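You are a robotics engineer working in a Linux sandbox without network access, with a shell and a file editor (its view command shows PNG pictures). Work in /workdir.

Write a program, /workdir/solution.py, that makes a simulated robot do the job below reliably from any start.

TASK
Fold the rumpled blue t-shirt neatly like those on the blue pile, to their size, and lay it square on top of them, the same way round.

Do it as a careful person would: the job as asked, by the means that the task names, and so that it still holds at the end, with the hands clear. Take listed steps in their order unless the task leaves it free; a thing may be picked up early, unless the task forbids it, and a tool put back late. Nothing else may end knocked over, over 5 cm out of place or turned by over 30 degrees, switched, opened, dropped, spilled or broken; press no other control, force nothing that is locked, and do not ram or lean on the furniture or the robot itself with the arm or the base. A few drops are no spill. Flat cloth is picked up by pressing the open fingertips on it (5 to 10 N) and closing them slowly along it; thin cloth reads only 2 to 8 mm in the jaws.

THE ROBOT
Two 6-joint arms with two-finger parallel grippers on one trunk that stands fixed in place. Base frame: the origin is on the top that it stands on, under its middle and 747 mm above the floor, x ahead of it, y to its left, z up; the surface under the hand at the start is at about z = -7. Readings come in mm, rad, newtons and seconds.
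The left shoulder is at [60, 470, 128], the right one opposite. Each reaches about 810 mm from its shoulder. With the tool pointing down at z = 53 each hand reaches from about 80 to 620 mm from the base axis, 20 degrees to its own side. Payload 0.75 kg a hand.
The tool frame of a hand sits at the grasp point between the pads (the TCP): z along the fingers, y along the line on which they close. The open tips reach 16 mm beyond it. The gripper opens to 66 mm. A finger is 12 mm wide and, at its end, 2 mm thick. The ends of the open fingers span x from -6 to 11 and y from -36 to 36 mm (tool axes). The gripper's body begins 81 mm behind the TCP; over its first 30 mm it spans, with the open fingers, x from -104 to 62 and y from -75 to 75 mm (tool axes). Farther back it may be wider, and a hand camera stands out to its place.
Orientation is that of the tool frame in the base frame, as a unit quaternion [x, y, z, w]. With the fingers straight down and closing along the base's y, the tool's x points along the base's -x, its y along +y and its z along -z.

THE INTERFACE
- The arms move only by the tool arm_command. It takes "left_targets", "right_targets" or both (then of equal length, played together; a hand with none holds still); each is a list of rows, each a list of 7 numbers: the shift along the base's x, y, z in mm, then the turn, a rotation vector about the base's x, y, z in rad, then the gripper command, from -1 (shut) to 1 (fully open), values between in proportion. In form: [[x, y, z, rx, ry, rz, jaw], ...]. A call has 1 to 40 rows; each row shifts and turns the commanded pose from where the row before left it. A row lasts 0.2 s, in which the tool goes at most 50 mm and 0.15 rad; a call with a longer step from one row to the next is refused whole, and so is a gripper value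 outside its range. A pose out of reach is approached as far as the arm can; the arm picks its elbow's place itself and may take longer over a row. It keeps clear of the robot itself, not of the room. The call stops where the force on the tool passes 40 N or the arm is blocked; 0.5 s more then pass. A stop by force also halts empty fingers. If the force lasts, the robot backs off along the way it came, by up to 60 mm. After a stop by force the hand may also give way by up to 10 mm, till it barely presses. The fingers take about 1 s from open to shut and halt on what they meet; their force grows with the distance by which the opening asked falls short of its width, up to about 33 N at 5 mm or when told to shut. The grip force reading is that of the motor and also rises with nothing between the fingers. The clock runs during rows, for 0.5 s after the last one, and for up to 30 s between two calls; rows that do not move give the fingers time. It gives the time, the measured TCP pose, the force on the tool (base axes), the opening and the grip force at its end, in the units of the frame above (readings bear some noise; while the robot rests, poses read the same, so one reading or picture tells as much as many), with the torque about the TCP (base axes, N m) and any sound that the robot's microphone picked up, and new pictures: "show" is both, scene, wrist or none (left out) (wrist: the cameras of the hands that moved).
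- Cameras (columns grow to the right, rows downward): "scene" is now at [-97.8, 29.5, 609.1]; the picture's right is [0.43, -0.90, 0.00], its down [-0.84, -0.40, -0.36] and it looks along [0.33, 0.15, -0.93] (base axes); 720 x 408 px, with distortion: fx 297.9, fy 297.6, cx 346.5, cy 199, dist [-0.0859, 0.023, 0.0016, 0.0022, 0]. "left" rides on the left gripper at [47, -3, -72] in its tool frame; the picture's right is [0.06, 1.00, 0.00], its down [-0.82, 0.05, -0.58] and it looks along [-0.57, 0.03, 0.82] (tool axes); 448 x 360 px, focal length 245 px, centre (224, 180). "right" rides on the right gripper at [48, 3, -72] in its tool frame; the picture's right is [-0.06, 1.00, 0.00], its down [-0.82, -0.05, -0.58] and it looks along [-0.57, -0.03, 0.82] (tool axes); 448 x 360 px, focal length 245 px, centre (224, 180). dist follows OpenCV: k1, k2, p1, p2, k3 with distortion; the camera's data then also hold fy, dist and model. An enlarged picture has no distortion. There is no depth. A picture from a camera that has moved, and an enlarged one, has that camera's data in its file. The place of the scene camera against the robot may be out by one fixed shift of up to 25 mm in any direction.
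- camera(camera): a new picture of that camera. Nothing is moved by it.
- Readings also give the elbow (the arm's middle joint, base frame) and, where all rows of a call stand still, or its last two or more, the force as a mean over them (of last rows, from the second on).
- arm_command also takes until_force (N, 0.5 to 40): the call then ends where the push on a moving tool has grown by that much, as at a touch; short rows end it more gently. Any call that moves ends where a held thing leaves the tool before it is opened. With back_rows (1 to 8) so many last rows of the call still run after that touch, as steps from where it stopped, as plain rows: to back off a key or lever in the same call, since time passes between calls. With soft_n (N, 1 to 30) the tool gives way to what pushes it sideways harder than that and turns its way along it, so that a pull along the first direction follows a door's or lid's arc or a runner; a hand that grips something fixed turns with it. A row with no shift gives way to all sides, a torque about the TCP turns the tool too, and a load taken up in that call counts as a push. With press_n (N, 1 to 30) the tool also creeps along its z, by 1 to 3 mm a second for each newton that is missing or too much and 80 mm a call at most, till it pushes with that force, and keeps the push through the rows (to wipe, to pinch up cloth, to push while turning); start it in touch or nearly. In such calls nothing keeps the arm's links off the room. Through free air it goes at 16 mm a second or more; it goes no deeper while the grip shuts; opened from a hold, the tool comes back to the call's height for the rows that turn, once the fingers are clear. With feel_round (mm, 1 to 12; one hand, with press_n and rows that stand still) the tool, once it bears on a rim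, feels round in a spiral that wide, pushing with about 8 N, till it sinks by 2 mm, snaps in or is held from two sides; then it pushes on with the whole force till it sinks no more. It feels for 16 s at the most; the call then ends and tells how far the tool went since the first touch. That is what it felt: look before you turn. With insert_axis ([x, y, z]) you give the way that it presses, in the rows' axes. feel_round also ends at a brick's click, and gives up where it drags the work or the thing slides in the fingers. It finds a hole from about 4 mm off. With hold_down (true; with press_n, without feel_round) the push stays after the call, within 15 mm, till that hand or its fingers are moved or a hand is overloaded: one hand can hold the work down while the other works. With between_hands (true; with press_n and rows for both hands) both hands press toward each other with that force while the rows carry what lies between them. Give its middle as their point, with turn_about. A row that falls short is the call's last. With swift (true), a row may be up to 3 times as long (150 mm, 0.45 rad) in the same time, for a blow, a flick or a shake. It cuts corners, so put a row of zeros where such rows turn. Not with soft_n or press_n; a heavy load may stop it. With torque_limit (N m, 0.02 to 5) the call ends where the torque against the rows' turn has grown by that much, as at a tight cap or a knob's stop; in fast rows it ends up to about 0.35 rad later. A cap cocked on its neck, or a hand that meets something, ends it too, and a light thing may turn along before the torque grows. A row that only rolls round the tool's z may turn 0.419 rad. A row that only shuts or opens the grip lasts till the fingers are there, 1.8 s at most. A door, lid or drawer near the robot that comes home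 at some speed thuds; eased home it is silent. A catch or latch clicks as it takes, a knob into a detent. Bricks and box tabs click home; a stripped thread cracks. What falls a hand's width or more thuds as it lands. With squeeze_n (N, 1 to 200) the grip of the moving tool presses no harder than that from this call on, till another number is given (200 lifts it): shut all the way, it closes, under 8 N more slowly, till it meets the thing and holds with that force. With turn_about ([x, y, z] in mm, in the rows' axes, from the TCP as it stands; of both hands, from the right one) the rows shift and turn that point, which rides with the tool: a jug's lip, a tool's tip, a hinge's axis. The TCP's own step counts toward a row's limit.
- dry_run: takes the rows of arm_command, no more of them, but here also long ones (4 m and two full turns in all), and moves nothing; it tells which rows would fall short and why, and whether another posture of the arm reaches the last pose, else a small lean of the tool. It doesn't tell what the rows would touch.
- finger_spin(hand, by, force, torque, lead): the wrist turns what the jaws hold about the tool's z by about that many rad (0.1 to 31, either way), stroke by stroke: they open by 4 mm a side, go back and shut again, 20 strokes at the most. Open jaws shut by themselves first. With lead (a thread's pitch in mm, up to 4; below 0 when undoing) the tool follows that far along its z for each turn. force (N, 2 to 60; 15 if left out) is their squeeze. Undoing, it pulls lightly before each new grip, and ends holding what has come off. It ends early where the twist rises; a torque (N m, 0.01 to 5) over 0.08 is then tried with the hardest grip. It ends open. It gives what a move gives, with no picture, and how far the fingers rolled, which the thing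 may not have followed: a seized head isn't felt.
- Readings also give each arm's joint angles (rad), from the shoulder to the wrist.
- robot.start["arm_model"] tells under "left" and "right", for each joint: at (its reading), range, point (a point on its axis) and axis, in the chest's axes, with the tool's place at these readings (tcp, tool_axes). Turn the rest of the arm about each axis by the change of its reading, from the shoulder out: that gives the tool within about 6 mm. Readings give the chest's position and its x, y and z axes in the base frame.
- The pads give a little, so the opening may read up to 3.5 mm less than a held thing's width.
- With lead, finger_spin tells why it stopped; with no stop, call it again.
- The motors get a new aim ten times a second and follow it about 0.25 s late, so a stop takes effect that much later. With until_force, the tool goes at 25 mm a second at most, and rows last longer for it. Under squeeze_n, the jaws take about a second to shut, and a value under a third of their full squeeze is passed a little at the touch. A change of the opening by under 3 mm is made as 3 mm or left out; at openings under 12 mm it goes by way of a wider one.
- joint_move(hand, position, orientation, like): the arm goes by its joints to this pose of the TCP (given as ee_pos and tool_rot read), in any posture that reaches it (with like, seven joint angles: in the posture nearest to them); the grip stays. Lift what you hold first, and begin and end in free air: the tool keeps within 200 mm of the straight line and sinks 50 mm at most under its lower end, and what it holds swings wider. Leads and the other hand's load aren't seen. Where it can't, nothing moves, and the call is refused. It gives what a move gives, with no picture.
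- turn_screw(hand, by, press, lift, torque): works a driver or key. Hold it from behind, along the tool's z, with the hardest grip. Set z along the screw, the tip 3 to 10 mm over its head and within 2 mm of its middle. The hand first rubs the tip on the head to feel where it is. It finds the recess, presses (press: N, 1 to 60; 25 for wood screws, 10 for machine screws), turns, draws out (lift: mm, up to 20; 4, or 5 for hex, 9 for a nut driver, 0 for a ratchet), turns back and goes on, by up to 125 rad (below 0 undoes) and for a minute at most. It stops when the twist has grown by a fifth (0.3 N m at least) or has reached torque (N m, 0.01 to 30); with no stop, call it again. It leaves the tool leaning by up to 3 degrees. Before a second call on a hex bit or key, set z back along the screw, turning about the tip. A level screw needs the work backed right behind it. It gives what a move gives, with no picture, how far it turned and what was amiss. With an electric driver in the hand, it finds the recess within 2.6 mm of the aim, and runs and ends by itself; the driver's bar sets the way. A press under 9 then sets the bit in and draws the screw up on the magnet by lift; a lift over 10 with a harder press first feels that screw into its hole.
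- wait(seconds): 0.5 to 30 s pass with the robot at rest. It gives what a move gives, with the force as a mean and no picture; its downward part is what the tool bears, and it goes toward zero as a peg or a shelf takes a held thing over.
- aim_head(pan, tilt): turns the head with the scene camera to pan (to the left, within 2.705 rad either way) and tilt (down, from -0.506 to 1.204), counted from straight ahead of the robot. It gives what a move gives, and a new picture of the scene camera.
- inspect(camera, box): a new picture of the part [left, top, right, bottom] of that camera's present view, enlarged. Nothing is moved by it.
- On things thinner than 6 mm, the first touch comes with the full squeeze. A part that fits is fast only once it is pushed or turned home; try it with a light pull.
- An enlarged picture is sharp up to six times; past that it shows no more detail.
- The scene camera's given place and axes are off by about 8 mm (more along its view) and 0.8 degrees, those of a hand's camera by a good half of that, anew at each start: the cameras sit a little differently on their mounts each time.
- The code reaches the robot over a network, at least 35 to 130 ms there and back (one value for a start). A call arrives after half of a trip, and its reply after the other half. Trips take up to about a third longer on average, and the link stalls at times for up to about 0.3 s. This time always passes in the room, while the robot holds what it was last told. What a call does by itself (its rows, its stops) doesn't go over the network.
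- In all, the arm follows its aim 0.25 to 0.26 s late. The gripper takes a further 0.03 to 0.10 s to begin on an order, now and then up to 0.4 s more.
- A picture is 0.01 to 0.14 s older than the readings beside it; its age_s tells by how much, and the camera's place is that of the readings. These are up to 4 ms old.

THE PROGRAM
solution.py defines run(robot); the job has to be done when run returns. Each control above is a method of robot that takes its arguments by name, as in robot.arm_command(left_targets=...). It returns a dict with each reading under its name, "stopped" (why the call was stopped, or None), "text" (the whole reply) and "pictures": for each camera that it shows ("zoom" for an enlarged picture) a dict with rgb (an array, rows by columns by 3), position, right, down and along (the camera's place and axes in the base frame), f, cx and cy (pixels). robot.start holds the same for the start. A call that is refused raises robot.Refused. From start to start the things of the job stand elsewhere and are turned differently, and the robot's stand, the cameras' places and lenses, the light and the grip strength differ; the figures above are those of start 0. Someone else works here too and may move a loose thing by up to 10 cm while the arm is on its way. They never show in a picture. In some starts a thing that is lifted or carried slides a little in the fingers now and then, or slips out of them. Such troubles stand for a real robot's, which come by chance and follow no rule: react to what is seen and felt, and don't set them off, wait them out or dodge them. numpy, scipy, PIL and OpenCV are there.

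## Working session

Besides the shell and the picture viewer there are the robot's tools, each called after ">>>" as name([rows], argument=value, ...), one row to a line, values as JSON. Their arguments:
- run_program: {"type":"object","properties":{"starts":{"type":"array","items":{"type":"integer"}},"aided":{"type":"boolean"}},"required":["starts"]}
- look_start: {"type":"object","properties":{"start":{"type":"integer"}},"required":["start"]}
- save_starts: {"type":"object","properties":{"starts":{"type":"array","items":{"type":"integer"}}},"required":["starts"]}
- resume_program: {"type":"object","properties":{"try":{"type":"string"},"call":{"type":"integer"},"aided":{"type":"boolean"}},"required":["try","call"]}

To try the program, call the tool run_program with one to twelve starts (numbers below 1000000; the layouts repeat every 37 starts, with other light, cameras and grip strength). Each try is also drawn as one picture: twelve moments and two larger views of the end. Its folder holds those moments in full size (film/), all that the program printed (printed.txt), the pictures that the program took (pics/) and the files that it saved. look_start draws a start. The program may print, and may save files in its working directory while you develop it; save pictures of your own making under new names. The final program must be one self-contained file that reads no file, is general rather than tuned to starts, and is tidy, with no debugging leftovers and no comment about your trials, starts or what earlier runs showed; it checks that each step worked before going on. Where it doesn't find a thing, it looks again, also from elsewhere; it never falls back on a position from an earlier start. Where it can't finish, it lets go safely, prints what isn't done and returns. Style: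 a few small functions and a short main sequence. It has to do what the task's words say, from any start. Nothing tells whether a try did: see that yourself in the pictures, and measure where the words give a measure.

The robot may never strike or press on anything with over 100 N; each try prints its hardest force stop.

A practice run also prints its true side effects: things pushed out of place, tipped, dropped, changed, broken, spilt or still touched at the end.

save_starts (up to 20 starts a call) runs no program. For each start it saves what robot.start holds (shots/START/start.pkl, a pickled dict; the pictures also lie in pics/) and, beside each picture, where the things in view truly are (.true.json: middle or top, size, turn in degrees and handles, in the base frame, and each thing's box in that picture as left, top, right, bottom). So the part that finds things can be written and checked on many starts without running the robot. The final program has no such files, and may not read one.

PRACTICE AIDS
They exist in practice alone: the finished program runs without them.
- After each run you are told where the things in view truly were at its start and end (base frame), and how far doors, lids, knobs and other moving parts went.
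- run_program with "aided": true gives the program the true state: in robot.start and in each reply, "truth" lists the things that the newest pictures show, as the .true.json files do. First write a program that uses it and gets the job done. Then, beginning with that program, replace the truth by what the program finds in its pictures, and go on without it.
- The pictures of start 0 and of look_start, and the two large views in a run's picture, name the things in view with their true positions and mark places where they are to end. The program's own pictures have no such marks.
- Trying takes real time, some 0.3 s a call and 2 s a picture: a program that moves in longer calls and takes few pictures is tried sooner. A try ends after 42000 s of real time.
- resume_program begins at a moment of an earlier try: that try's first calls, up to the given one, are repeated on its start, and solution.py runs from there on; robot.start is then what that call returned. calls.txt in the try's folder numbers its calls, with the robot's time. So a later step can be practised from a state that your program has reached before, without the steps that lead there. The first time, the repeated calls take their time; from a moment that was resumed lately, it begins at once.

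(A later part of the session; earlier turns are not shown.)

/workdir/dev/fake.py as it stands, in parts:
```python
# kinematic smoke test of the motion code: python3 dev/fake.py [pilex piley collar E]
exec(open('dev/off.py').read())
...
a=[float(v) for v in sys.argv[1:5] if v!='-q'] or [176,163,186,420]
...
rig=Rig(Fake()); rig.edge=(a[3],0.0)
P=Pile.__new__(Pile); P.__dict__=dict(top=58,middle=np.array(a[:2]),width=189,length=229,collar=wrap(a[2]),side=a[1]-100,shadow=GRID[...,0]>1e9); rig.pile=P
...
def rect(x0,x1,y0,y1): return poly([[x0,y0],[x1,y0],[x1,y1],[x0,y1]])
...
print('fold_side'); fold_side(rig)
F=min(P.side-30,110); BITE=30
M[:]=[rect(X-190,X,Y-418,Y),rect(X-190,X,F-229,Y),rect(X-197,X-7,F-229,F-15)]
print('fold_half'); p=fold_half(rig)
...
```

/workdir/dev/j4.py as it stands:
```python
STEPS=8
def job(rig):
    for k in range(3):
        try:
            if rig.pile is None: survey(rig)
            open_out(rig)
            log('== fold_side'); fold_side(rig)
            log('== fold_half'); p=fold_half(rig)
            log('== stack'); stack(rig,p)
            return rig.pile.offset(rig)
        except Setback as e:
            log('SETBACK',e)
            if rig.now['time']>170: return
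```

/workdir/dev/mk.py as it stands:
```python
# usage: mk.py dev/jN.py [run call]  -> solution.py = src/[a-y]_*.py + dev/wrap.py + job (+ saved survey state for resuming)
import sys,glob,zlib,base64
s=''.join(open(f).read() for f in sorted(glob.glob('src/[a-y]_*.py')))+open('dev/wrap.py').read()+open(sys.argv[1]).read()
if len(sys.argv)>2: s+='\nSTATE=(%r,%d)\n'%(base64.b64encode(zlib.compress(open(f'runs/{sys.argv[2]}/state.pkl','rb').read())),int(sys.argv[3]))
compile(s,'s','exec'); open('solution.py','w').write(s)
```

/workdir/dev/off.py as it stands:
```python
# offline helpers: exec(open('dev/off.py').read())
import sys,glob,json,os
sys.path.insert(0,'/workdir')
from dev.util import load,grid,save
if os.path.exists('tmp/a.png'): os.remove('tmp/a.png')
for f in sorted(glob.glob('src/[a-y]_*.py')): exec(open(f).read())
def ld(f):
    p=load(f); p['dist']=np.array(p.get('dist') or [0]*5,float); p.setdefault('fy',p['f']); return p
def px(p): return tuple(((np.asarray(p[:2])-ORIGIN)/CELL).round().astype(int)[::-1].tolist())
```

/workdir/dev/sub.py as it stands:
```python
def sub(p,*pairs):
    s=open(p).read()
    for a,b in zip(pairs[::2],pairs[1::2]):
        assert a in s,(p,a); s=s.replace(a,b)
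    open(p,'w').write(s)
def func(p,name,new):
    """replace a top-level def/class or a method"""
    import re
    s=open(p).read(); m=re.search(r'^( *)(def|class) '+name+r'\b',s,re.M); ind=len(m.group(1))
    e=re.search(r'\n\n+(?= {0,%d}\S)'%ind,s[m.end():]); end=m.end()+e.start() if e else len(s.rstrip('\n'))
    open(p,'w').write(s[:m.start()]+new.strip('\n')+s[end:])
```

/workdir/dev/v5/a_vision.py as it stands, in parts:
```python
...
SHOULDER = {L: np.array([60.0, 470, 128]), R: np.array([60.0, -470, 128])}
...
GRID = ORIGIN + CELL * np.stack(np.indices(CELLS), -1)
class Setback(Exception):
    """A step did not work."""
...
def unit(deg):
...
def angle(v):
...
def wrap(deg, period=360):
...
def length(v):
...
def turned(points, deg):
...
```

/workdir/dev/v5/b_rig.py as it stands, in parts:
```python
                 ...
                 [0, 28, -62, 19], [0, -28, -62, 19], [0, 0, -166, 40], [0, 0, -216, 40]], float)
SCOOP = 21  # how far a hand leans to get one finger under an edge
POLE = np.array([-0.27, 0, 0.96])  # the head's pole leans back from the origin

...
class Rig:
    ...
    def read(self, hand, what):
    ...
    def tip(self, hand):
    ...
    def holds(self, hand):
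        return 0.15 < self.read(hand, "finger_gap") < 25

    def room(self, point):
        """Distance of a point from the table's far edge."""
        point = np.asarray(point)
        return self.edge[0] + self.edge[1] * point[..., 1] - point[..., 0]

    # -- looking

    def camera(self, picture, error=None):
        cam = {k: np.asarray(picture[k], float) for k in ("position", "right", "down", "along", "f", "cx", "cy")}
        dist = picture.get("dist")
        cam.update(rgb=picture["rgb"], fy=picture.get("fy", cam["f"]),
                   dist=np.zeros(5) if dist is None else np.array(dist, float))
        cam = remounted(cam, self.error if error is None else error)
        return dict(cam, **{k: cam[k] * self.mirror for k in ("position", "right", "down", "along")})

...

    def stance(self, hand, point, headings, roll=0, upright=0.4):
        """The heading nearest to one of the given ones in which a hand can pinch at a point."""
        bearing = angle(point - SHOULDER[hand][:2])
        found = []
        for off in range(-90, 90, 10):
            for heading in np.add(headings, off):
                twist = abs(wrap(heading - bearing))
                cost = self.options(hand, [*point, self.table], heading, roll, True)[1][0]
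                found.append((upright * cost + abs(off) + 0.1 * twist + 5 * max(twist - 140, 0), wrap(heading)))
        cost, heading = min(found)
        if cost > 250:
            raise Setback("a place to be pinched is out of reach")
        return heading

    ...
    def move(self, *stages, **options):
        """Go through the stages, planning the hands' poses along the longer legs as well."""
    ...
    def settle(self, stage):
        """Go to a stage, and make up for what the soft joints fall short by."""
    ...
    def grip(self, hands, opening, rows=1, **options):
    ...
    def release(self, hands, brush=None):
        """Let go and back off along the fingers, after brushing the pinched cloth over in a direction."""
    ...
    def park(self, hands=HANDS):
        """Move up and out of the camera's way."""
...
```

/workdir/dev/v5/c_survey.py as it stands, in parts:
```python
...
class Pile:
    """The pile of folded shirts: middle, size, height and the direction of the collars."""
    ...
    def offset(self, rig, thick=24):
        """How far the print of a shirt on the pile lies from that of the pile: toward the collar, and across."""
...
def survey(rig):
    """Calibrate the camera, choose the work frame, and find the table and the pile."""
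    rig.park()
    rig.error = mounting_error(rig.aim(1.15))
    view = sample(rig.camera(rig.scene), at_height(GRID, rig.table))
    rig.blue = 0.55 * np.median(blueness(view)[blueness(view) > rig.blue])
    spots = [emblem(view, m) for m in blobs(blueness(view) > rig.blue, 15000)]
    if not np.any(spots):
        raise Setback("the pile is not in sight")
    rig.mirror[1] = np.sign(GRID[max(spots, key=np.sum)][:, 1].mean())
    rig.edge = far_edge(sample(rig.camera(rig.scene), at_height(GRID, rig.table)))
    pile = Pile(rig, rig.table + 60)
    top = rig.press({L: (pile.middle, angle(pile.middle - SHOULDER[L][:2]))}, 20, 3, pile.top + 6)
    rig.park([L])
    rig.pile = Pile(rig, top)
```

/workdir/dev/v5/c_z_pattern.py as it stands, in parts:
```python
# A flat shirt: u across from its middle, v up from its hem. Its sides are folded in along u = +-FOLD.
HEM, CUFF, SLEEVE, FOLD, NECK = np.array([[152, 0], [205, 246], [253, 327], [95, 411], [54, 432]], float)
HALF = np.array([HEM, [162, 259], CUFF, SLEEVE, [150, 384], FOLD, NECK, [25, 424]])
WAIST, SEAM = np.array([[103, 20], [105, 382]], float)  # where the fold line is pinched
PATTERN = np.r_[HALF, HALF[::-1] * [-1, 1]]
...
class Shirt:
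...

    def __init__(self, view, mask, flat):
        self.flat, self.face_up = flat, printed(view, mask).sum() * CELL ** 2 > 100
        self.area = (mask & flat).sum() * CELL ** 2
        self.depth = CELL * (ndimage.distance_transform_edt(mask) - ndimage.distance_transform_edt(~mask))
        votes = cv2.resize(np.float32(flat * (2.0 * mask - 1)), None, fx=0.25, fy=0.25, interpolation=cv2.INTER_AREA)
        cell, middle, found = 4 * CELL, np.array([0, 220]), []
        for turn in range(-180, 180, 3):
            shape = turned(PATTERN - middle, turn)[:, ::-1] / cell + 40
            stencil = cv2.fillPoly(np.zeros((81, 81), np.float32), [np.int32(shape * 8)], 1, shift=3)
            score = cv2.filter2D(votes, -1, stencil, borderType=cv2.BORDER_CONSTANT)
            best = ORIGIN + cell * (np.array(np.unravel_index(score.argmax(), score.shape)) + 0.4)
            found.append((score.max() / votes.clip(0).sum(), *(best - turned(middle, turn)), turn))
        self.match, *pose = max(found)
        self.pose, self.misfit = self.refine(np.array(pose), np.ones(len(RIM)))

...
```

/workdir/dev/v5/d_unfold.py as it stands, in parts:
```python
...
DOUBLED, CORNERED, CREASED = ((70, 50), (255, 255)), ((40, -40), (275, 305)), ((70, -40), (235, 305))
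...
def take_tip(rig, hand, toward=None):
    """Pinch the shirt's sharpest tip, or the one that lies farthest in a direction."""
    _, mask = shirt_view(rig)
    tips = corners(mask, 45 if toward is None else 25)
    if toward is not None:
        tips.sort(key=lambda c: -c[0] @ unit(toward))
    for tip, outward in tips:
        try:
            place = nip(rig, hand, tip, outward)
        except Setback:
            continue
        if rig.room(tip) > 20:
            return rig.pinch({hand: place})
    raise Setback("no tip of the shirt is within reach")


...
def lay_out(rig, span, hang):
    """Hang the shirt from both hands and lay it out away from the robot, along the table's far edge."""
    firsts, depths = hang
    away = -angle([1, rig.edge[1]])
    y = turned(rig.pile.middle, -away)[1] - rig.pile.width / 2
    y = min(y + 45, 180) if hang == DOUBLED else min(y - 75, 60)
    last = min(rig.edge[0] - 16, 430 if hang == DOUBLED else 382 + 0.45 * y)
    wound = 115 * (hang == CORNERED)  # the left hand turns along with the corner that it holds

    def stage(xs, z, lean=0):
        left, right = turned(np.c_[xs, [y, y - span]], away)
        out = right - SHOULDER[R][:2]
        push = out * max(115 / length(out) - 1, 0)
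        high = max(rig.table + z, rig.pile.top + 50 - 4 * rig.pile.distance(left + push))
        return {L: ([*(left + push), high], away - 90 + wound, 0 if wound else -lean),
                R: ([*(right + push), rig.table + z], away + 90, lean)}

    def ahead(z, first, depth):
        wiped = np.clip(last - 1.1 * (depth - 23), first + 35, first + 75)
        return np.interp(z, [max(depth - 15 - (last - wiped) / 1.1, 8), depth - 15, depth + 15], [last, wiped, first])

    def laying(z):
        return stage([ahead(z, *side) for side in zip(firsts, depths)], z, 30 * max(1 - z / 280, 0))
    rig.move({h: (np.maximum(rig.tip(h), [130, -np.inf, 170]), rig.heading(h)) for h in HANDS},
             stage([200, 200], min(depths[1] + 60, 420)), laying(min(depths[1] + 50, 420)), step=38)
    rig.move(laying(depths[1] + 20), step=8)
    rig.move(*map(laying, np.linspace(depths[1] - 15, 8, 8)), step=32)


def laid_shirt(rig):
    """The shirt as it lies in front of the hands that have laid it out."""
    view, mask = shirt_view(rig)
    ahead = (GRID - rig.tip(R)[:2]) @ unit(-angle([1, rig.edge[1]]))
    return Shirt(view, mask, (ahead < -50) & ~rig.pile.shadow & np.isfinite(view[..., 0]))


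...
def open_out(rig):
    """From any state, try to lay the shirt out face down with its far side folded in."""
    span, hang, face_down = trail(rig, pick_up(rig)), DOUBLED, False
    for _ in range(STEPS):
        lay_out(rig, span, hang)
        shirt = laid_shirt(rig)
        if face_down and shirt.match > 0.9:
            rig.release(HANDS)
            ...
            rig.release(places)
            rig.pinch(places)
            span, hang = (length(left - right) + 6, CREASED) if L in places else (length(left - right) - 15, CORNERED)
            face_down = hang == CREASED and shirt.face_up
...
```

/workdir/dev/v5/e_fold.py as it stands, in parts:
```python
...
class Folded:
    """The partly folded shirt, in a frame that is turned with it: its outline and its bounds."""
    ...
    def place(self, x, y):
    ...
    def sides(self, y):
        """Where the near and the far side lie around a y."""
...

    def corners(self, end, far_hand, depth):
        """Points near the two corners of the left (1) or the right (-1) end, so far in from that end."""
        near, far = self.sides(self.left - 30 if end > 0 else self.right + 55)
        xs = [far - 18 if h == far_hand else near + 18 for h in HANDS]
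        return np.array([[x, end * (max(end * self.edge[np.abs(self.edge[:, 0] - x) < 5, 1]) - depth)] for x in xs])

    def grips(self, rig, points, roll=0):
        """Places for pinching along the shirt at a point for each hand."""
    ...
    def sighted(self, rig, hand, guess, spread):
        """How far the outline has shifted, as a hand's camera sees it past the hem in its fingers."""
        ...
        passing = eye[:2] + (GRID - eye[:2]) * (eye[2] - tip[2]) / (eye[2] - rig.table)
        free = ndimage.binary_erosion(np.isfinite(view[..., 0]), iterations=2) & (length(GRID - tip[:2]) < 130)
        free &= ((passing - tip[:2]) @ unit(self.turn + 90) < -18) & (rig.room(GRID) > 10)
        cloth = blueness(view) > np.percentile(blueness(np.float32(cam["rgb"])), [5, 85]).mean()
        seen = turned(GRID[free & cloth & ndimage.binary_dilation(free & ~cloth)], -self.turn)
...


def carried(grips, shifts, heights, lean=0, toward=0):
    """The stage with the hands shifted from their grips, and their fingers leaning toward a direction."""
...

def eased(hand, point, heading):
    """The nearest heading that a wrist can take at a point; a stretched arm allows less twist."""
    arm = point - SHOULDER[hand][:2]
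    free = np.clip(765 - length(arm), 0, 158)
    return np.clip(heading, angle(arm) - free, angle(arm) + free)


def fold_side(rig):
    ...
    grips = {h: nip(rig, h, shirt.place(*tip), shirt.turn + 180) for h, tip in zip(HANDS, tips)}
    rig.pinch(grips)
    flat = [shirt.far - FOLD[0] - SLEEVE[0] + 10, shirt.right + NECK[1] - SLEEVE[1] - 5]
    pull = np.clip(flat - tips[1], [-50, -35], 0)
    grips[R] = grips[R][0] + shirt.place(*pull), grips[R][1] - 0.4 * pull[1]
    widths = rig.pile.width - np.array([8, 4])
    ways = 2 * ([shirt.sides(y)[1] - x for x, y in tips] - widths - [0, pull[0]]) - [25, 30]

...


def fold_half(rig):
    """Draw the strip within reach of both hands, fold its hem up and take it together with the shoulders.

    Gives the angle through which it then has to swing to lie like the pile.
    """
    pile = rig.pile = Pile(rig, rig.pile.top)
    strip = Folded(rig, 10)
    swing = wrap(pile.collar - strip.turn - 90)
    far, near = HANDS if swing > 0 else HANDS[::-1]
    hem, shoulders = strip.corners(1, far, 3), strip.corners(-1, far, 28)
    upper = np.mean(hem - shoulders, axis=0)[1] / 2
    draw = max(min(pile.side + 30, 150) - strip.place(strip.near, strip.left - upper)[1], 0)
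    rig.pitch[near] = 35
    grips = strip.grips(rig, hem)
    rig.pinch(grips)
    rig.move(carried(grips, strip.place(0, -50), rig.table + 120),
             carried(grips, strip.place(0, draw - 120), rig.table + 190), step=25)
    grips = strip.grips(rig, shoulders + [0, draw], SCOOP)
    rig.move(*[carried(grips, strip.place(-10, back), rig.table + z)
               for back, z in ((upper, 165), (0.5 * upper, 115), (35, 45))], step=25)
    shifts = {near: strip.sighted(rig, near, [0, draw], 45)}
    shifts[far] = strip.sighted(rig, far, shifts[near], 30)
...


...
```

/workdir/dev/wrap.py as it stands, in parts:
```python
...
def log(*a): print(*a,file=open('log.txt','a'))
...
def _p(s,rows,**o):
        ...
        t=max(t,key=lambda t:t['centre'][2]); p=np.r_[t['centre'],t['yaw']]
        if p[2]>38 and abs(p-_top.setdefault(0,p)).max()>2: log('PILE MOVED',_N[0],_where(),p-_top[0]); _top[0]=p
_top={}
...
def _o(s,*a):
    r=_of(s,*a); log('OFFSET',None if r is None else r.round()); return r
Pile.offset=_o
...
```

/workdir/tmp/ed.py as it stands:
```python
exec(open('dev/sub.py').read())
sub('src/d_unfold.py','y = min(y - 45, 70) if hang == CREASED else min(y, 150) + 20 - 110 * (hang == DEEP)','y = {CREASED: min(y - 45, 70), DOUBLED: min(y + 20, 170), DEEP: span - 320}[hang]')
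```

View /workdir/tmp/a.png

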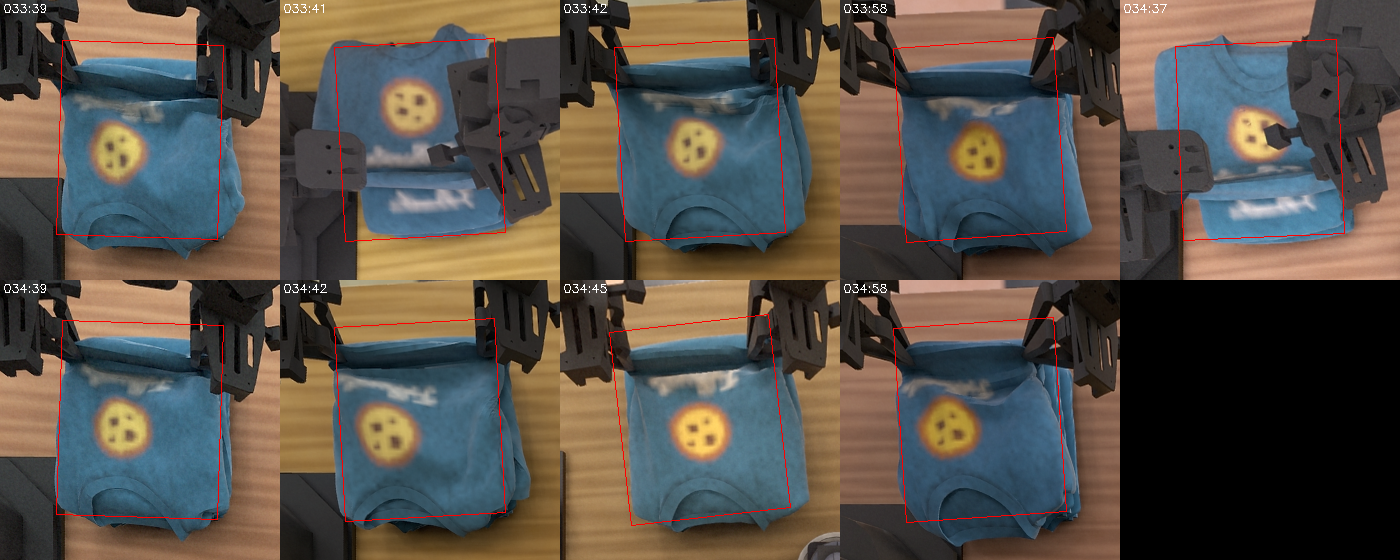

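```bash
cd /workdir && cat > /tmp/e.py <<'EOF'
exec(open('dev/sub.py').read())
import re
sub('src/b_rig.py','SCOOP = 21  # how far a hand leans to get one finger under an edge\n','',
'def stance(self, hand, point, headings, roll=0, upright=0.4):','def stance(self, hand, point, headings, upright=0.4):','heading, roll, True)[1][0]','heading, 0, True)[1][0]')
func('src/b_rig.py','scoop','@@'); sub('src/b_rig.py','@@\n\n','')
func('src/b_rig.py','press','''
    def press(self, places, opening, force, level):
        """Set the fingertips down at a point, with a heading and a roll for each hand; gives the height they reach."""
        def above(z):
            return {h: ([*point, level + z], heading, roll, True) for h, (point, heading, roll) in places.items()}
        self.opening.update(dict.fromkeys(places, opening))
        if any(length(self.tip(h) - goal[0]) > 45 for h, goal in above(8).items()):
            self.move(above(110), above(45))
        self.settle(above(10))
        for _ in range(9):
            before = np.array([self.tip(h)[2] for h in places])
            self.grip(places, opening, 5, press_n=force, insert_axis=[0, 0, -1])
            heights = np.array([self.tip(h)[2] for h in places])
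            if max(before - heights) < force:
                return heights.min()
        raise Setback("the fingers found no surface")
''')
func('src/b_rig.py','pinch','''
    def pinch(self, places, inward=0, lean=0, level=None):
        """Pinch up the cloth, with the fingers leaning inward so that both of them touch at its edge.

        A hand that comes up empty tries again more widely and with another lean.
        """
        empty = places
        for opening, more in ((40, 0), (48, 7), (56, -7), (66, 0)):
            leaning = {h: (p, heading, (lean + more) * np.copysign(1, wrap(inward - heading))) for h, (p, heading) in empty.items()}
            height = self.press(leaning, opening, 8, self.table if level is None else level)
            if level is None:
                self.table = (self.table + np.clip(height - 1, -15, 8)) / 2
            self.grip(empty, 0)
            empty = {h: place for h, place in places.items() if not self.holds(h)}
            if not empty:
                return self.shift(dict.fromkeys(places, [0, 0, 35]))
        raise Setback("the fingers did not catch the cloth")
''')
sub('src/c_survey.py','SHOULDER[L][:2]))}, 20','SHOULDER[L][:2]), 0)}, 20')
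sub('src/c_z_pattern.py','[[103, 20], [105, 382]]','[[89, 20], [95, 386]]','[95, 411]','[85, 416]',
'def __init__(self, view, mask, flat):','def __init__(self, view, mask, flat, turns):','for turn in range(-180, 180, 3):','for turn in turns:')
sub('src/d_unfold.py','''        if rig.room(tip) > 20:
            return rig.pinch({hand: place})''','''        if rig.room(tip) > 20 and length(GRID[rig.pile.shadow] - tip).min() > 14:
            return rig.pinch({hand: place}, outward + 180, 2)''',
'def laid_shirt(rig):','def laid_shirt(rig, hang):','''np.isfinite(view[..., 0]))
''','''np.isfinite(view[..., 0]),
                 range(0, 360, 3) if hang == DOUBLED else range(150, 220, 3))
''','laid_shirt(rig)\n        if','laid_shirt(rig, hang)\n        if',
'''    away = -angle([1, rig.edge[1]])
''','''    away = rig.away()
''','unit(-angle([1, rig.edge[1]]))','unit(rig.away())','rig.pinch(places)\n','rig.pinch(places, 90)\n')
sub('src/b_rig.py','''    # -- looking
''','''    def away(self):
        """The direction for laying out: square to the far edge where that is near."""
        return -angle([1, self.edge[1]]) * np.clip((560 - self.edge[0]) / 80, 0, 1)

    # -- looking
''')
sub('src/e_fold.py','''    rig.pinch(grips)
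    flat =''','''    rig.pinch(grips, shirt.turn, 2)
    flat =''','np.array([8, 4])','np.array([24, 17])')
func('src/e_fold.py','corners','''
    def corners(self, end, far_hand, depth):
        """Points near the two corners of the left (1) or the right (-1) end, so far in from that end."""
        near, far = self.sides(self.left - 30 if end > 0 else self.right + 55)
        xs = [far - 15 if h == far_hand else near + 17 for h in HANDS]
        return np.array([[x, end * (max(end * self.edge[np.abs(self.edge[:, 0] - x) < 5, 1]) - depth)] for x in xs])
''')
func('src/e_fold.py','grips','''
    def grips(self, rig, points):
        """Places for pinching along the shirt at a point for each hand."""
        return {h: (p, rig.stance(h, p, [self.turn])) for h, p in zip(HANDS, turned(points, self.turn))}
''')
sub('src/b_rig.py',', upright=0.4):','):','upright * cost','0.4 * cost')
func('src/e_fold.py','fold_half','''
def fold_half(rig):
    """Draw the strip within reach of both hands and fold its hem up, to the length of the pile."""
    strip = Folded(rig, 10)
    hem, shoulders = strip.corners(1, L, 4), strip.corners(-1, L, 0)
    upper = hem[:, 1].mean() - 20 - strip.right - rig.pile.length
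    draw = max(min(rig.pile.side - 55, 50) - strip.place(strip.near, strip.right + rig.pile.length)[1], 0)
    grips = strip.grips(rig, hem)
    rig.pinch(grips, strip.turn - 90, 4)
    shift = np.array([0, draw])

    def stage(y, z):
        return carried(grips, strip.place(*(shift + [np.mean(shoulders - hem, axis=0)[0], y])), rig.table + z)
    rig.move(carried(grips, strip.place(0, -45), rig.table + 110), stage(-100, 150),
             stage(-20 - upper, 150), stage(-20 - 1.6 * upper, 100), stage(-2 * upper, 45), step=25)
    shift = np.mean([strip.sighted(rig, h, shift, 40) for h in HANDS], axis=0)
    rig.settle(stage(-20 - 2 * upper, 26))
    rig.release(HANDS, strip.turn - 90)
    rig.park()
    return Folded(rig, 16, strip.turn)
''')
func('src/e_fold.py','stack','''
def stack(rig, shirt):
    """Lift the folded shirt by its fold, let its collar down beside theirs and draw it over the pile."""
    pile = rig.pile = Pile(rig, rig.pile.top)
    swing = wrap(pile.collar - shirt.turn - 90)
    far, near = HANDS if swing > 0 else HANDS[::-1]
    grips = shirt.grips(rig, shirt.corners(1, far, 5))
    rig.pitch[near] = 35
    rig.pinch(grips, shirt.turn - 90, 9)
    half = length(grips[far][0] - grips[near][0]) / 2
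    clear = (grips[L][0] + grips[R][0]) / 2 + shirt.place(0, -20)

    def stage(place, z, part=1, lean=0):
        heading = shirt.turn + part * swing
        points = {far: place + half * unit(heading), near: place - half * unit(heading)}
        return carried({h: (p, eased(h, p, heading)) for h, p in points.items()}, 0, pile.top + z, lean, pile.collar)

    def over(back, z, lean=0):
        return stage(pile.middle + [0, 6] + (back + 20 - pile.length / 2) * unit(pile.collar), z, 1, lean)
    rig.move(stage(clear, 90, 0), stage(clear, 200, 0), stage([220, 80], 245, 0.6), over(230, 235), step=30)
    rig.move(over(230, 205), step=12)
    rig.move(over(230, np.array([168, 160])), step=15)
    rig.move(over(150, np.array([160, 152])), over(105, np.array([126, 120]), 15), over(68, 75, 30), step=20)
    rig.move(over(30, 30, 45), step=15)
    pile.offset(rig)
    rig.settle(over(0, 18, 45))
    rig.release(HANDS)
    rig.park()
''')
sub('dev/wrap.py','''        if p[2]>38 and abs''','''        if p[2]>38: _top[1]=dict(centre=list(map(float,t['centre'])),yaw=float(t['yaw']))
        if p[2]>38 and abs''','''log('OFFSET',None if r is None else r.round()); return r''','''log('OFFSET',None if r is None else r.round()); log('TRUEPILE',_top.get(1)); return r''')
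sub('dev/sum.sh',"'^==\\|","'^==\\|^TRUEP\\|",'103,20','89,20','105,382','95,386')
sub('dev/fake.py',"rect(X-190,X,F-229,Y),rect(X-197,X-7,F-229,F-15)]","rect(X-177,X-7,F-229,F)]","F=min(P.side-30,110)","F=min(P.side-55,50)","X-190","X-170")
EOF
python3 /tmp/e.py; for a in "237 298 180 470" "135 229 0 600" "176 163 186 420"; do echo "## $a"; python3 dev/fake.py $a | sed -n '/fold_half/,/^lay/p' | grep -v 'c[0-9] |.*c[0-9]$'; done
```

```text
## 237 298 180 470
fold_half
   l [359, 86, 110] h-0 r-4 p-0 c0 | r [217, 86, 110] h0 r-4 p54 c73
   l [359, 86, 45] h-0 r-4 p-0 c0 | r [217, 86, 45] h-0 r-4 p30 c22
   l [359, 135, 154] h-0 r0 p-3 c0 | r [217, 135, 154] h-0 r25 p12 c50
   l [359, 50, 154] h-0 r0 p-0 c0 | r [217, 50, 154] h-0 r0 p21 c11
   l [359, -49, 104] h-0 r-15 p3 c17 | r [217, -49, 104] h-0 r0 p18 c8
   l [359, -95, 49] h-0 r-20 p6 c31 | r [217, -95, 49] h-0 r0 p18 c8
   l [359, -115, 30] h-0 r-20 p12 c34 | r [217, -115, 30] h-0 r0 p24 c14
   l [359, -153, 33] h-0 r-30 p15 c73 | r [217, -153, 33] h-0 r0 p24 c14
   l [347, -131, 121] h-0 r-30 p15 c73 | r [199, -153, 124] h-0 r5 p15 c8
   l [347, -131, 150] h0 r-30 p24 c82 | r [199, -153, 150] h-0 r5 p21 c13
stack
   l [351, 25, 258] h-0 r-15 p15 c22 | r [211, 25, 258] h-0 r5 p39 c2
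   l [102, 374, 293] h90 r0 p-0 c0 | r [102, 234, 293] h90 r0 p69 c29
   l [102, 374, 263] h90 r0 p-0 c0 | r [102, 234, 263] h90 r0 p63 c20
   l [102, 374, 226] h90 r0 p-0 c0 | r [102, 234, 218] h90 r0 p57 c12
   l [182, 374, 218] h90 r0 p-0 c0 | r [182, 234, 210] h90 r0 p60 c16
   l [226, 374, 184] h90 r15 p-0 c0 | r [226, 234, 178] h90 r10 p60 c18
   l [264, 374, 133] h90 r30 p-0 c0 | r [264, 234, 133] h90 r25 p63 c21
   l [302, 374, 88] h90 r45 p-0 c0 | r [302, 234, 88] h90 r45 p72 c34
   l [332, 374, 76] h90 r45 p-0 c0 | r [332, 234, 76] h79 r40 p66 c25
   l [363, 374, 158] h90 r0 p-0 c0 | r [335, 191, 150] h79 r-5 p51 c67
lay
## 135 229 0 600
fold_half
   l [359, 86, 110] h-0 r-4 p-0 c0 | r [217, 86, 110] h20 r-4 p24 c14
   l [359, 86, 10] h-0 r-4 p-0 c0 | r [217, 86, 10] h20 r-4 p21 c11
   l [359, 135, 154] h-0 r0 p-0 c0 | r [217, 135, 154] h20 r15 p27 c35
   l [359, -49, 104] h-0 r-15 p3 c17 | r [217, -49, 104] h20 r-5 p18 c10
   l [359, -95, 49] h-0 r-20 p6 c31 | r [217, -95, 49] h20 r5 p18 c10
   l [359, -115, 30] h-0 r-20 p12 c34 | r [217, -115, 30] h20 r5 p24 c16
   l [359, -153, 33] h-0 r-30 p15 c73 | r [217, -153, 33] h20 r0 p24 c14
   l [347, -131, 121] h-0 r-30 p15 c73 | r [200, -159, 124] h20 r0 p18 c8
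   l [347, -131, 150] h0 r-30 p24 c82 | r [200, -159, 150] h20 r0 p24 c14
stack
   l [211, 45, 114] h-0 r-9 p66 c24 | r [351, 45, 114] h-0 r-9 p39 c224
   l [211, 45, 49] h-0 r-9 p60 c16 | r [351, 45, 49] h0 r-9 p33 c27
   l [211, 45, 14] h0 r-9 p51 c12 | r [351, 45, 14] h-0 r-9 p27 c18
   l [211, 25, 148] h-0 r0 p36 c0 | r [351, 25, 148] h0 r10 p9 c10
   l [211, 25, 258] h-0 r-5 p39 c2 | r [351, 25, 258] h-0 r20 p27 c48
   l [179, 137, 303] h-54 r0 p36 c0 | r [261, 23, 303] h-54 r15 p-33 c44
   l [225, 221, 298] h-72 r0 p36 c0 | r [266, 94, 298] h-39 r40 p-15 c126
   l [270, 305, 293] h-90 r0 p36 c0 | r [270, 165, 293] h-24 r60 p-0 c270
   l [270, 305, 263] h-90 r0 p36 c0 | r [270, 165, 263] h-24 r55 p0 c227
   l [270, 305, 226] h-90 r0 p36 c0 | r [270, 165, 218] h-24 r45 p-6 c153
   l [190, 305, 218] h-90 r0 p36 c0 | r [190, 165, 210] h-38 r30 p-36 c100
   l [146, 305, 184] h-90 r10 p21 c7 | r [146, 165, 178] h-42 r25 p-24 c31
   l [108, 305, 133] h-90 r25 p12 c15 | r [108, 165, 133] h-43 r25 p-12 c5
   l [70, 305, 88] h-90 r45 p6 c21 | r [70, 165, 88] h-41 r30 p-3 c0
   l [40, 305, 76] h-90 r45 p15 c10 | r [41, 165, 76] h-38 r25 p-9 c3
   l [10, 317, 157] h-90 r5 p18 c9 | r [35, 146, 166] h-38 r10 p-30 c30
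   l [10, 317, 157] h-90 r0 p-0 c0 | r [35, 146, 166] h-38 r10 p-30 c30
lay
## 176 163 186 420
fold_half
   l [359, 28, 10] h-0 r-4 p-24 c14 | r [217, 28, 10] h-10 r-4 p9 c344
   l [359, 91, 154] h-0 r0 p-3 c0 | r [217, 91, 154] h-10 r15 p12 c20
   l [359, -90, 104] h-0 r-20 p12 c34 | r [217, -90, 104] h-10 r5 p21 c13
   l [359, -135, 49] h-0 r-25 p15 c57 | r [217, -135, 49] h-10 r5 p21 c13
   l [359, -155, 30] h-0 r-30 p15 c73 | r [217, -155, 30] h-10 r5 p21 c13
   l [359, -193, 33] h0 r-40 p21 c131 | r [217, -193, 33] h-10 r5 p18 c10
   l [343, -166, 115] h0 r-35 p27 c110 | r [203, -194, 126] h-10 r5 p12 c5
   l [343, -166, 150] h0 r-40 p21 c131 | r [203, -194, 150] h-10 r5 p0 c2
stack
   l [351, -17, 258] h0 r-20 p24 c44 | r [211, -17, 258] h-0 r0 p39 c0
   l [304, 61, 280] h29 r-15 p-0 c17 | r [197, 2, 280] h29 r0 p36 c0
   l [294, 252, 158] h96 r0 p-0 c0 | r [305, 84, 151] h96 r-5 p24 c16
lay
```

```bash
cd /workdir && cat > /tmp/e.py <<'EOF'
exec(open('dev/sub.py').read())
func('src/e_fold.py','eased','''
def eased(hand, point, heading):
    """The nearest heading that a wrist can take at a point."""
    bearing = angle(point - SHOULDER[hand][:2])
    return np.clip(heading, bearing - 156, bearing + 156)
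''')
sub('src/e_fold.py','''    grips = strip.grips(rig, hem)
''','''    rig.pitch[R] = 30
    grips = strip.grips(rig, hem)
''','min(rig.pile.side - 55, 50)','min(rig.pile.side - 55, 50 if abs(rig.pile.collar) > 90 else 10)')
sub('dev/fake.py',"F=min(P.side-55,50)","F=min(P.side-55,50 if a[2]>90 else 10)")
EOF
python3 /tmp/e.py; for a in "160 229 0 600" "84 241 -4 600" "176 163 186 420" "114 224 186 362"; do echo "## $a"; python3 dev/fake.py $a | sed -n '/fold_half/,/^lay/p' | grep 'c[0-9][0-9][0-9]\|c[7-9][0-9]\|^stack\| 76\]'; done
```

```text
## 160 229 0 600
   l [359, 86, 10] h-0 r-4 p-0 c0 | r [217, 86, 10] h10 r-4 p39 c78
   l [359, -193, 33] h0 r-40 p21 c131 | r [217, -193, 33] h10 r0 p30 c0
   l [343, -166, 115] h0 r-35 p27 c110 | r [195, -197, 122] h10 r0 p30 c0
   l [343, -166, 150] h0 r-40 p21 c131 | r [195, -197, 150] h10 r5 p12 c5
stack
   l [237, 221, 298] h-72 r0 p36 c0 | r [278, 94, 298] h-70 r10 p-51 c73
   l [296, 305, 293] h-90 r0 p36 c0 | r [296, 165, 293] h-86 r10 p-63 c107
   l [296, 305, 263] h-90 r0 p36 c0 | r [296, 165, 263] h-86 r10 p-57 c89
   l [66, 305, 76] h-90 r50 p9 c19 | r [66, 165, 76] h-66 r25 p-15 c25
## 84 241 -4 600
   l [359, 86, 10] h-0 r-4 p-12 c4 | r [217, 86, 10] h0 r-4 p15 c72
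   l [359, -193, 33] h0 r-40 p21 c131 | r [217, -193, 33] h-0 r0 p30 c0
   l [343, -166, 115] h0 r-35 p27 c110 | r [194, -193, 122] h-0 r0 p30 c0
   l [343, -166, 150] h0 r-40 p21 c131 | r [194, -193, 150] h-0 r5 p9 c4
stack
   l [224, 307, 293] h-94 r0 p36 c0 | r [214, 168, 293] h-80 r10 p-57 c89
   l [224, 307, 263] h-94 r0 p36 c0 | r [214, 168, 263] h-80 r10 p-51 c73
   l [-5, 323, 76] h-94 r45 p24 c3 | r [-15, 184, 76] h-59 r10 p-27 c73
## 176 163 186 420
   l [359, -193, 33] h0 r-40 p21 c131 | r [217, -193, 33] h30 r0 p30 c0
   l [343, -166, 115] h0 r-35 p27 c110 | r [198, -204, 122] h30 r0 p30 c0
   l [343, -166, 150] h0 r-40 p21 c131 | r [198, -204, 150] h30 r0 p18 c8
stack
   l [263, 248, 76] h96 r45 p0 c0 | r [277, 109, 76] h96 r45 p39 c0
## 114 224 186 362
   l [317, -135, 150] h-0 r-30 p18 c76 | r [168, -161, 150] h20 r0 p21 c11
stack
   l [201, 309, 76] h96 r45 p0 c0 | r [215, 170, 76] h96 r45 p45 c2
```

```bash
cd /workdir && python3 dev/mk.py dev/j4.py && sed -i 's/p=fold_half(rig)/p=fold_half(rig)/' dev/j4.py && grep -c "bearing - 156" solution.py && tail -12 solution.py
```

```text
1
def job(rig):
    for k in range(3):
        try:
            if rig.pile is None: survey(rig)
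            open_out(rig)
            log('== fold_side'); fold_side(rig)
            log('== fold_half'); p=fold_half(rig)
            log('== stack'); stack(rig,p)
            return rig.pile.offset(rig)
        except Setback as e:
            log('SETBACK',e)
            if rig.now['time']>170: return
```

>>> run_program(starts=[39,41,42,43,45,46,58,60], aided=true)

```text
start 39: the program ran to its end; ended at 17 s after 12 calls; force stops 0; side effects: none; picture: runs/044_start39/film.png
truly, at the start (base frame, mm): rumpled blue t-shirt middle [201.0, -207.0, 19.0], its own corners (two of the hem, then the upper outer ends) [[182.0, -202.0, -6.0], [222.0, -256.0, -6.0], [247.0, -289.0, -2.0], [128.0, -140.0, -6.0]], the middle of its top edge [212.0, -321.0, -6.0], 24% lying open; folded blue t-shirt middle [184.0, 232.0, 45.0], turned 87.0 degrees; folded blue t-shirt middle [171.0, 233.0, 24.0], turned 89.0 degrees; folded blue t-shirt middle [180.0, 230.0, 3.0], turned 86.0 degrees
truly, at the end (base frame, mm): rumpled blue t-shirt middle [201.0, -207.0, 19.0], its own corners (two of the hem, then the upper outer ends) [[182.0, -202.0, -6.0], [222.0, -256.0, -6.0], [247.0, -289.0, -2.0], [128.0, -140.0, -6.0]], the middle of its top edge [212.0, -321.0, -6.0], 24% lying open; folded blue t-shirt middle [184.0, 233.0, 45.0], turned 88.0 degrees; folded blue t-shirt middle [171.0, 234.0, 24.0], turned 89.0 degrees; folded blue t-shirt middle [180.0, 230.0, 3.0], turned 86.0 degrees

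start 41: the program ran to its end; ended at 16 s after 11 calls; force stops 0; side effects: none; picture: runs/044_start41/film.png
truly, at the start (base frame, mm): rumpled blue t-shirt middle [126.0, 146.0, 23.0], its own corners (two of the hem, then the upper outer ends) [[143.0, 139.0, -2.0], [111.0, 197.0, -2.0], [91.0, 234.0, 2.0], [189.0, 70.0, -2.0]], the middle of its top edge [130.0, 261.0, -2.0], 24% lying open; folded blue t-shirt middle [84.0, -241.0, 49.0], turned -94.0 degrees; folded blue t-shirt middle [97.0, -243.0, 28.0], turned -93.0 degrees; folded blue t-shirt middle [89.0, -239.0, 7.0], turned -96.0 degrees
truly, at the end (base frame, mm): rumpled blue t-shirt middle [126.0, 146.0, 23.0], its own corners (two of the hem, then the upper outer ends) [[143.0, 139.0, -2.0], [111.0, 197.0, -2.0], [91.0, 234.0, 2.0], [189.0, 70.0, -2.0]], the middle of its top edge [130.0, 261.0, -2.0], 24% lying open; folded blue t-shirt middle [84.0, -242.0, 49.0], turned -94.0 degrees; folded blue t-shirt middle [97.0, -244.0, 28.0], turned -93.0 degrees; folded blue t-shirt middle [89.0, -240.0, 7.0], turned -96.0 degrees

start 42: the program ran to its end; ended at 17 s after 12 calls; force stops 0; side effects: none; picture: runs/044_start42/film.png
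truly, at the start (base frame, mm): rumpled blue t-shirt middle [262.0, -199.0, 17.0], its own corners (two of the hem, then the upper outer ends) [[247.0, -187.0, -7.0], [264.0, -252.0, -7.0], [275.0, -293.0, -3.0], [219.0, -110.0, -8.0]], the middle of its top edge [231.0, -309.0, -7.0], 24% lying open; folded blue t-shirt middle [203.0, 244.0, 43.0], turned 94.0 degrees; folded blue t-shirt middle [190.0, 244.0, 22.0], turned 95.0 degrees; folded blue t-shirt middle [199.0, 241.0, 2.0], turned 92.0 degrees
truly, at the end (base frame, mm): rumpled blue t-shirt middle [262.0, -199.0, 17.0], its own corners (two of the hem, then the upper outer ends) [[247.0, -187.0, -7.0], [264.0, -252.0, -7.0], [275.0, -293.0, -3.0], [219.0, -110.0, -8.0]], the middle of its top edge [231.0, -309.0, -7.0], 24% lying open; folded blue t-shirt middle [203.0, 245.0, 43.0], turned 93.0 degrees; folded blue t-shirt middle [190.0, 246.0, 22.0], turned 94.0 degrees; folded blue t-shirt middle [199.0, 243.0, 2.0], turned 92.0 degrees

start 43: the program ran to its end; ended at 18 s after 12 calls; force stops 0; side effects: none; picture: runs/044_start43/film.png
truly, at the start (base frame, mm): rumpled blue t-shirt middle [147.0, -170.0, 20.0], its own corners (two of the hem, then the upper outer ends) [[128.0, -168.0, -4.0], [176.0, -215.0, -4.0], [206.0, -244.0, 0.0], [64.0, -116.0, -4.0]], the middle of its top edge [177.0, -281.0, -4.0], 24% lying open; folded blue t-shirt middle [137.0, 192.0, 47.0], turned 92.0 degrees; folded blue t-shirt middle [124.0, 193.0, 26.0], turned 93.0 degrees; folded blue t-shirt middle [133.0, 190.0, 5.0], turned 91.0 degrees
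truly, at the end (base frame, mm): rumpled blue t-shirt middle [147.0, -170.0, 20.0], its own corners (two of the hem, then the upper outer ends) [[128.0, -168.0, -4.0], [176.0, -215.0, -4.0], [206.0, -244.0, 0.0], [64.0, -116.0, -4.0]], the middle of its top edge [177.0, -281.0, -4.0], 24% lying open; folded blue t-shirt middle [137.0, 193.0, 47.0], turned 92.0 degrees; folded blue t-shirt middle [124.0, 193.0, 26.0], turned 93.0 degrees; folded blue t-shirt middle [133.0, 190.0, 5.0], turned 91.0 degrees

start 45: the program ran to its end; ended at 17 s after 12 calls; force stops 0; side effects: none; picture: runs/044_start45/film.png
truly, at the start (base frame, mm): rumpled blue t-shirt middle [295.0, -241.0, 19.0], its own corners (two of the hem, then the upper outer ends) [[276.0, -239.0, -5.0], [324.0, -285.0, -5.0], [355.0, -314.0, -1.0], [212.0, -188.0, -6.0]], the middle of its top edge [326.0, -351.0, -5.0], 24% lying open; folded blue t-shirt middle [176.0, 163.0, 45.0], turned 96.0 degrees
truly, at the end (base frame, mm): rumpled blue t-shirt middle [295.0, -241.0, 19.0], its own corners (two of the hem, then the upper outer ends) [[276.0, -239.0, -5.0], [324.0, -285.0, -5.0], [355.0, -314.0, -1.0], [212.0, -188.0, -6.0]], the middle of its top edge [326.0, -351.0, -5.0], 24% lying open; folded blue t-shirt middle [176.0, 163.0, 45.0], turned 96.0 degrees; folded blue t-shirt middle [163.0, 162.0, 24.0], turned 97.0 degrees; folded blue t-shirt middle [172.0, 160.0, 3.0], turned 95.0 degrees

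start 46: the program ran to its end; ended at 15 s after 11 calls; force stops 0; side effects: none; picture: runs/044_start46/film.png
truly, at the start (base frame, mm): rumpled blue t-shirt middle [225.0, 192.0, 26.0], its own corners (two of the hem, then the upper outer ends) [[241.0, 181.0, 1.0], [223.0, 245.0, 1.0], [210.0, 286.0, 5.0], [271.0, 104.0, 1.0]], the middle of its top edge [254.0, 303.0, 1.0], 23% lying open; folded blue t-shirt middle [160.0, -225.0, 52.0], turned -94.0 degrees; folded blue t-shirt middle [173.0, -226.0, 31.0], turned -92.0 degrees; folded blue t-shirt middle [165.0, -223.0, 10.0], turned -95.0 degrees
truly, at the end (base frame, mm): rumpled blue t-shirt middle [225.0, 192.0, 26.0], its own corners (two of the hem, then the upper outer ends) [[241.0, 181.0, 1.0], [223.0, 245.0, 1.0], [210.0, 286.0, 5.0], [271.0, 104.0, 1.0]], the middle of its top edge [254.0, 303.0, 1.0], 23% lying open; folded blue t-shirt middle [160.0, -225.0, 52.0], turned -94.0 degrees; folded blue t-shirt middle [173.0, -227.0, 31.0], turned -92.0 degrees; folded blue t-shirt middle [165.0, -223.0, 10.0], turned -95.0 degrees

start 58: the program ran to its end; ended at 17 s after 12 calls; force stops 0; side effects: none; picture: runs/044_start58/film.png
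truly, at the start (base frame, mm): rumpled blue t-shirt middle [279.0, -72.0, 22.0], its own corners (two of the hem, then the upper outer ends) [[260.0, -68.0, -2.0], [304.0, -118.0, -2.0], [333.0, -150.0, 2.0], [200.0, -12.0, -3.0]], the middle of its top edge [301.0, -184.0, -2.0], 24% lying open; folded blue t-shirt middle [237.0, 298.0, 49.0], turned 93.0 degrees; folded blue t-shirt middle [224.0, 298.0, 27.0], turned 94.0 degrees; folded blue t-shirt middle [233.0, 295.0, 7.0], turned 91.0 degrees
truly, at the end (base frame, mm): rumpled blue t-shirt middle [279.0, -72.0, 22.0], its own corners (two of the hem, then the upper outer ends) [[260.0, -68.0, -2.0], [304.0, -118.0, -2.0], [333.0, -150.0, 2.0], [200.0, -12.0, -3.0]], the middle of its top edge [301.0, -184.0, -2.0], 24% lying open; folded blue t-shirt middle [237.0, 298.0, 49.0], turned 93.0 degrees; folded blue t-shirt middle [224.0, 298.0, 27.0], turned 94.0 degrees; folded blue t-shirt middle [233.0, 295.0, 7.0], turned 91.0 degrees

start 60: the program ran to its end; ended at 18 s after 12 calls; force stops 0; side effects: none; picture: runs/044_start60/film.png
truly, at the start (base frame, mm): rumpled blue t-shirt middle [126.0, -220.0, 20.0], its own corners (two of the hem, then the upper outer ends) [[110.0, -211.0, -5.0], [135.0, -273.0, -5.0], [152.0, -312.0, -1.0], [71.0, -138.0, -5.0]], the middle of its top edge [111.0, -334.0, -5.0], 24% lying open; folded blue t-shirt middle [114.0, 224.0, 46.0], turned 96.0 degrees; folded blue t-shirt middle [101.0, 223.0, 25.0], turned 97.0 degrees
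truly, at the end (base frame, mm): rumpled blue t-shirt middle [126.0, -220.0, 20.0], its own corners (two of the hem, then the upper outer ends) [[110.0, -211.0, -5.0], [135.0, -273.0, -5.0], [152.0, -312.0, -1.0], [71.0, -138.0, -5.0]], the middle of its top edge [111.0, -334.0, -5.0], 24% lying open; folded blue t-shirt middle [114.0, 224.0, 46.0], turned 96.0 degrees; folded blue t-shirt middle [101.0, 224.0, 25.0], turned 97.0 degrees; folded blue t-shirt middle [110.0, 221.0, 4.0], turned 95.0 degrees
```

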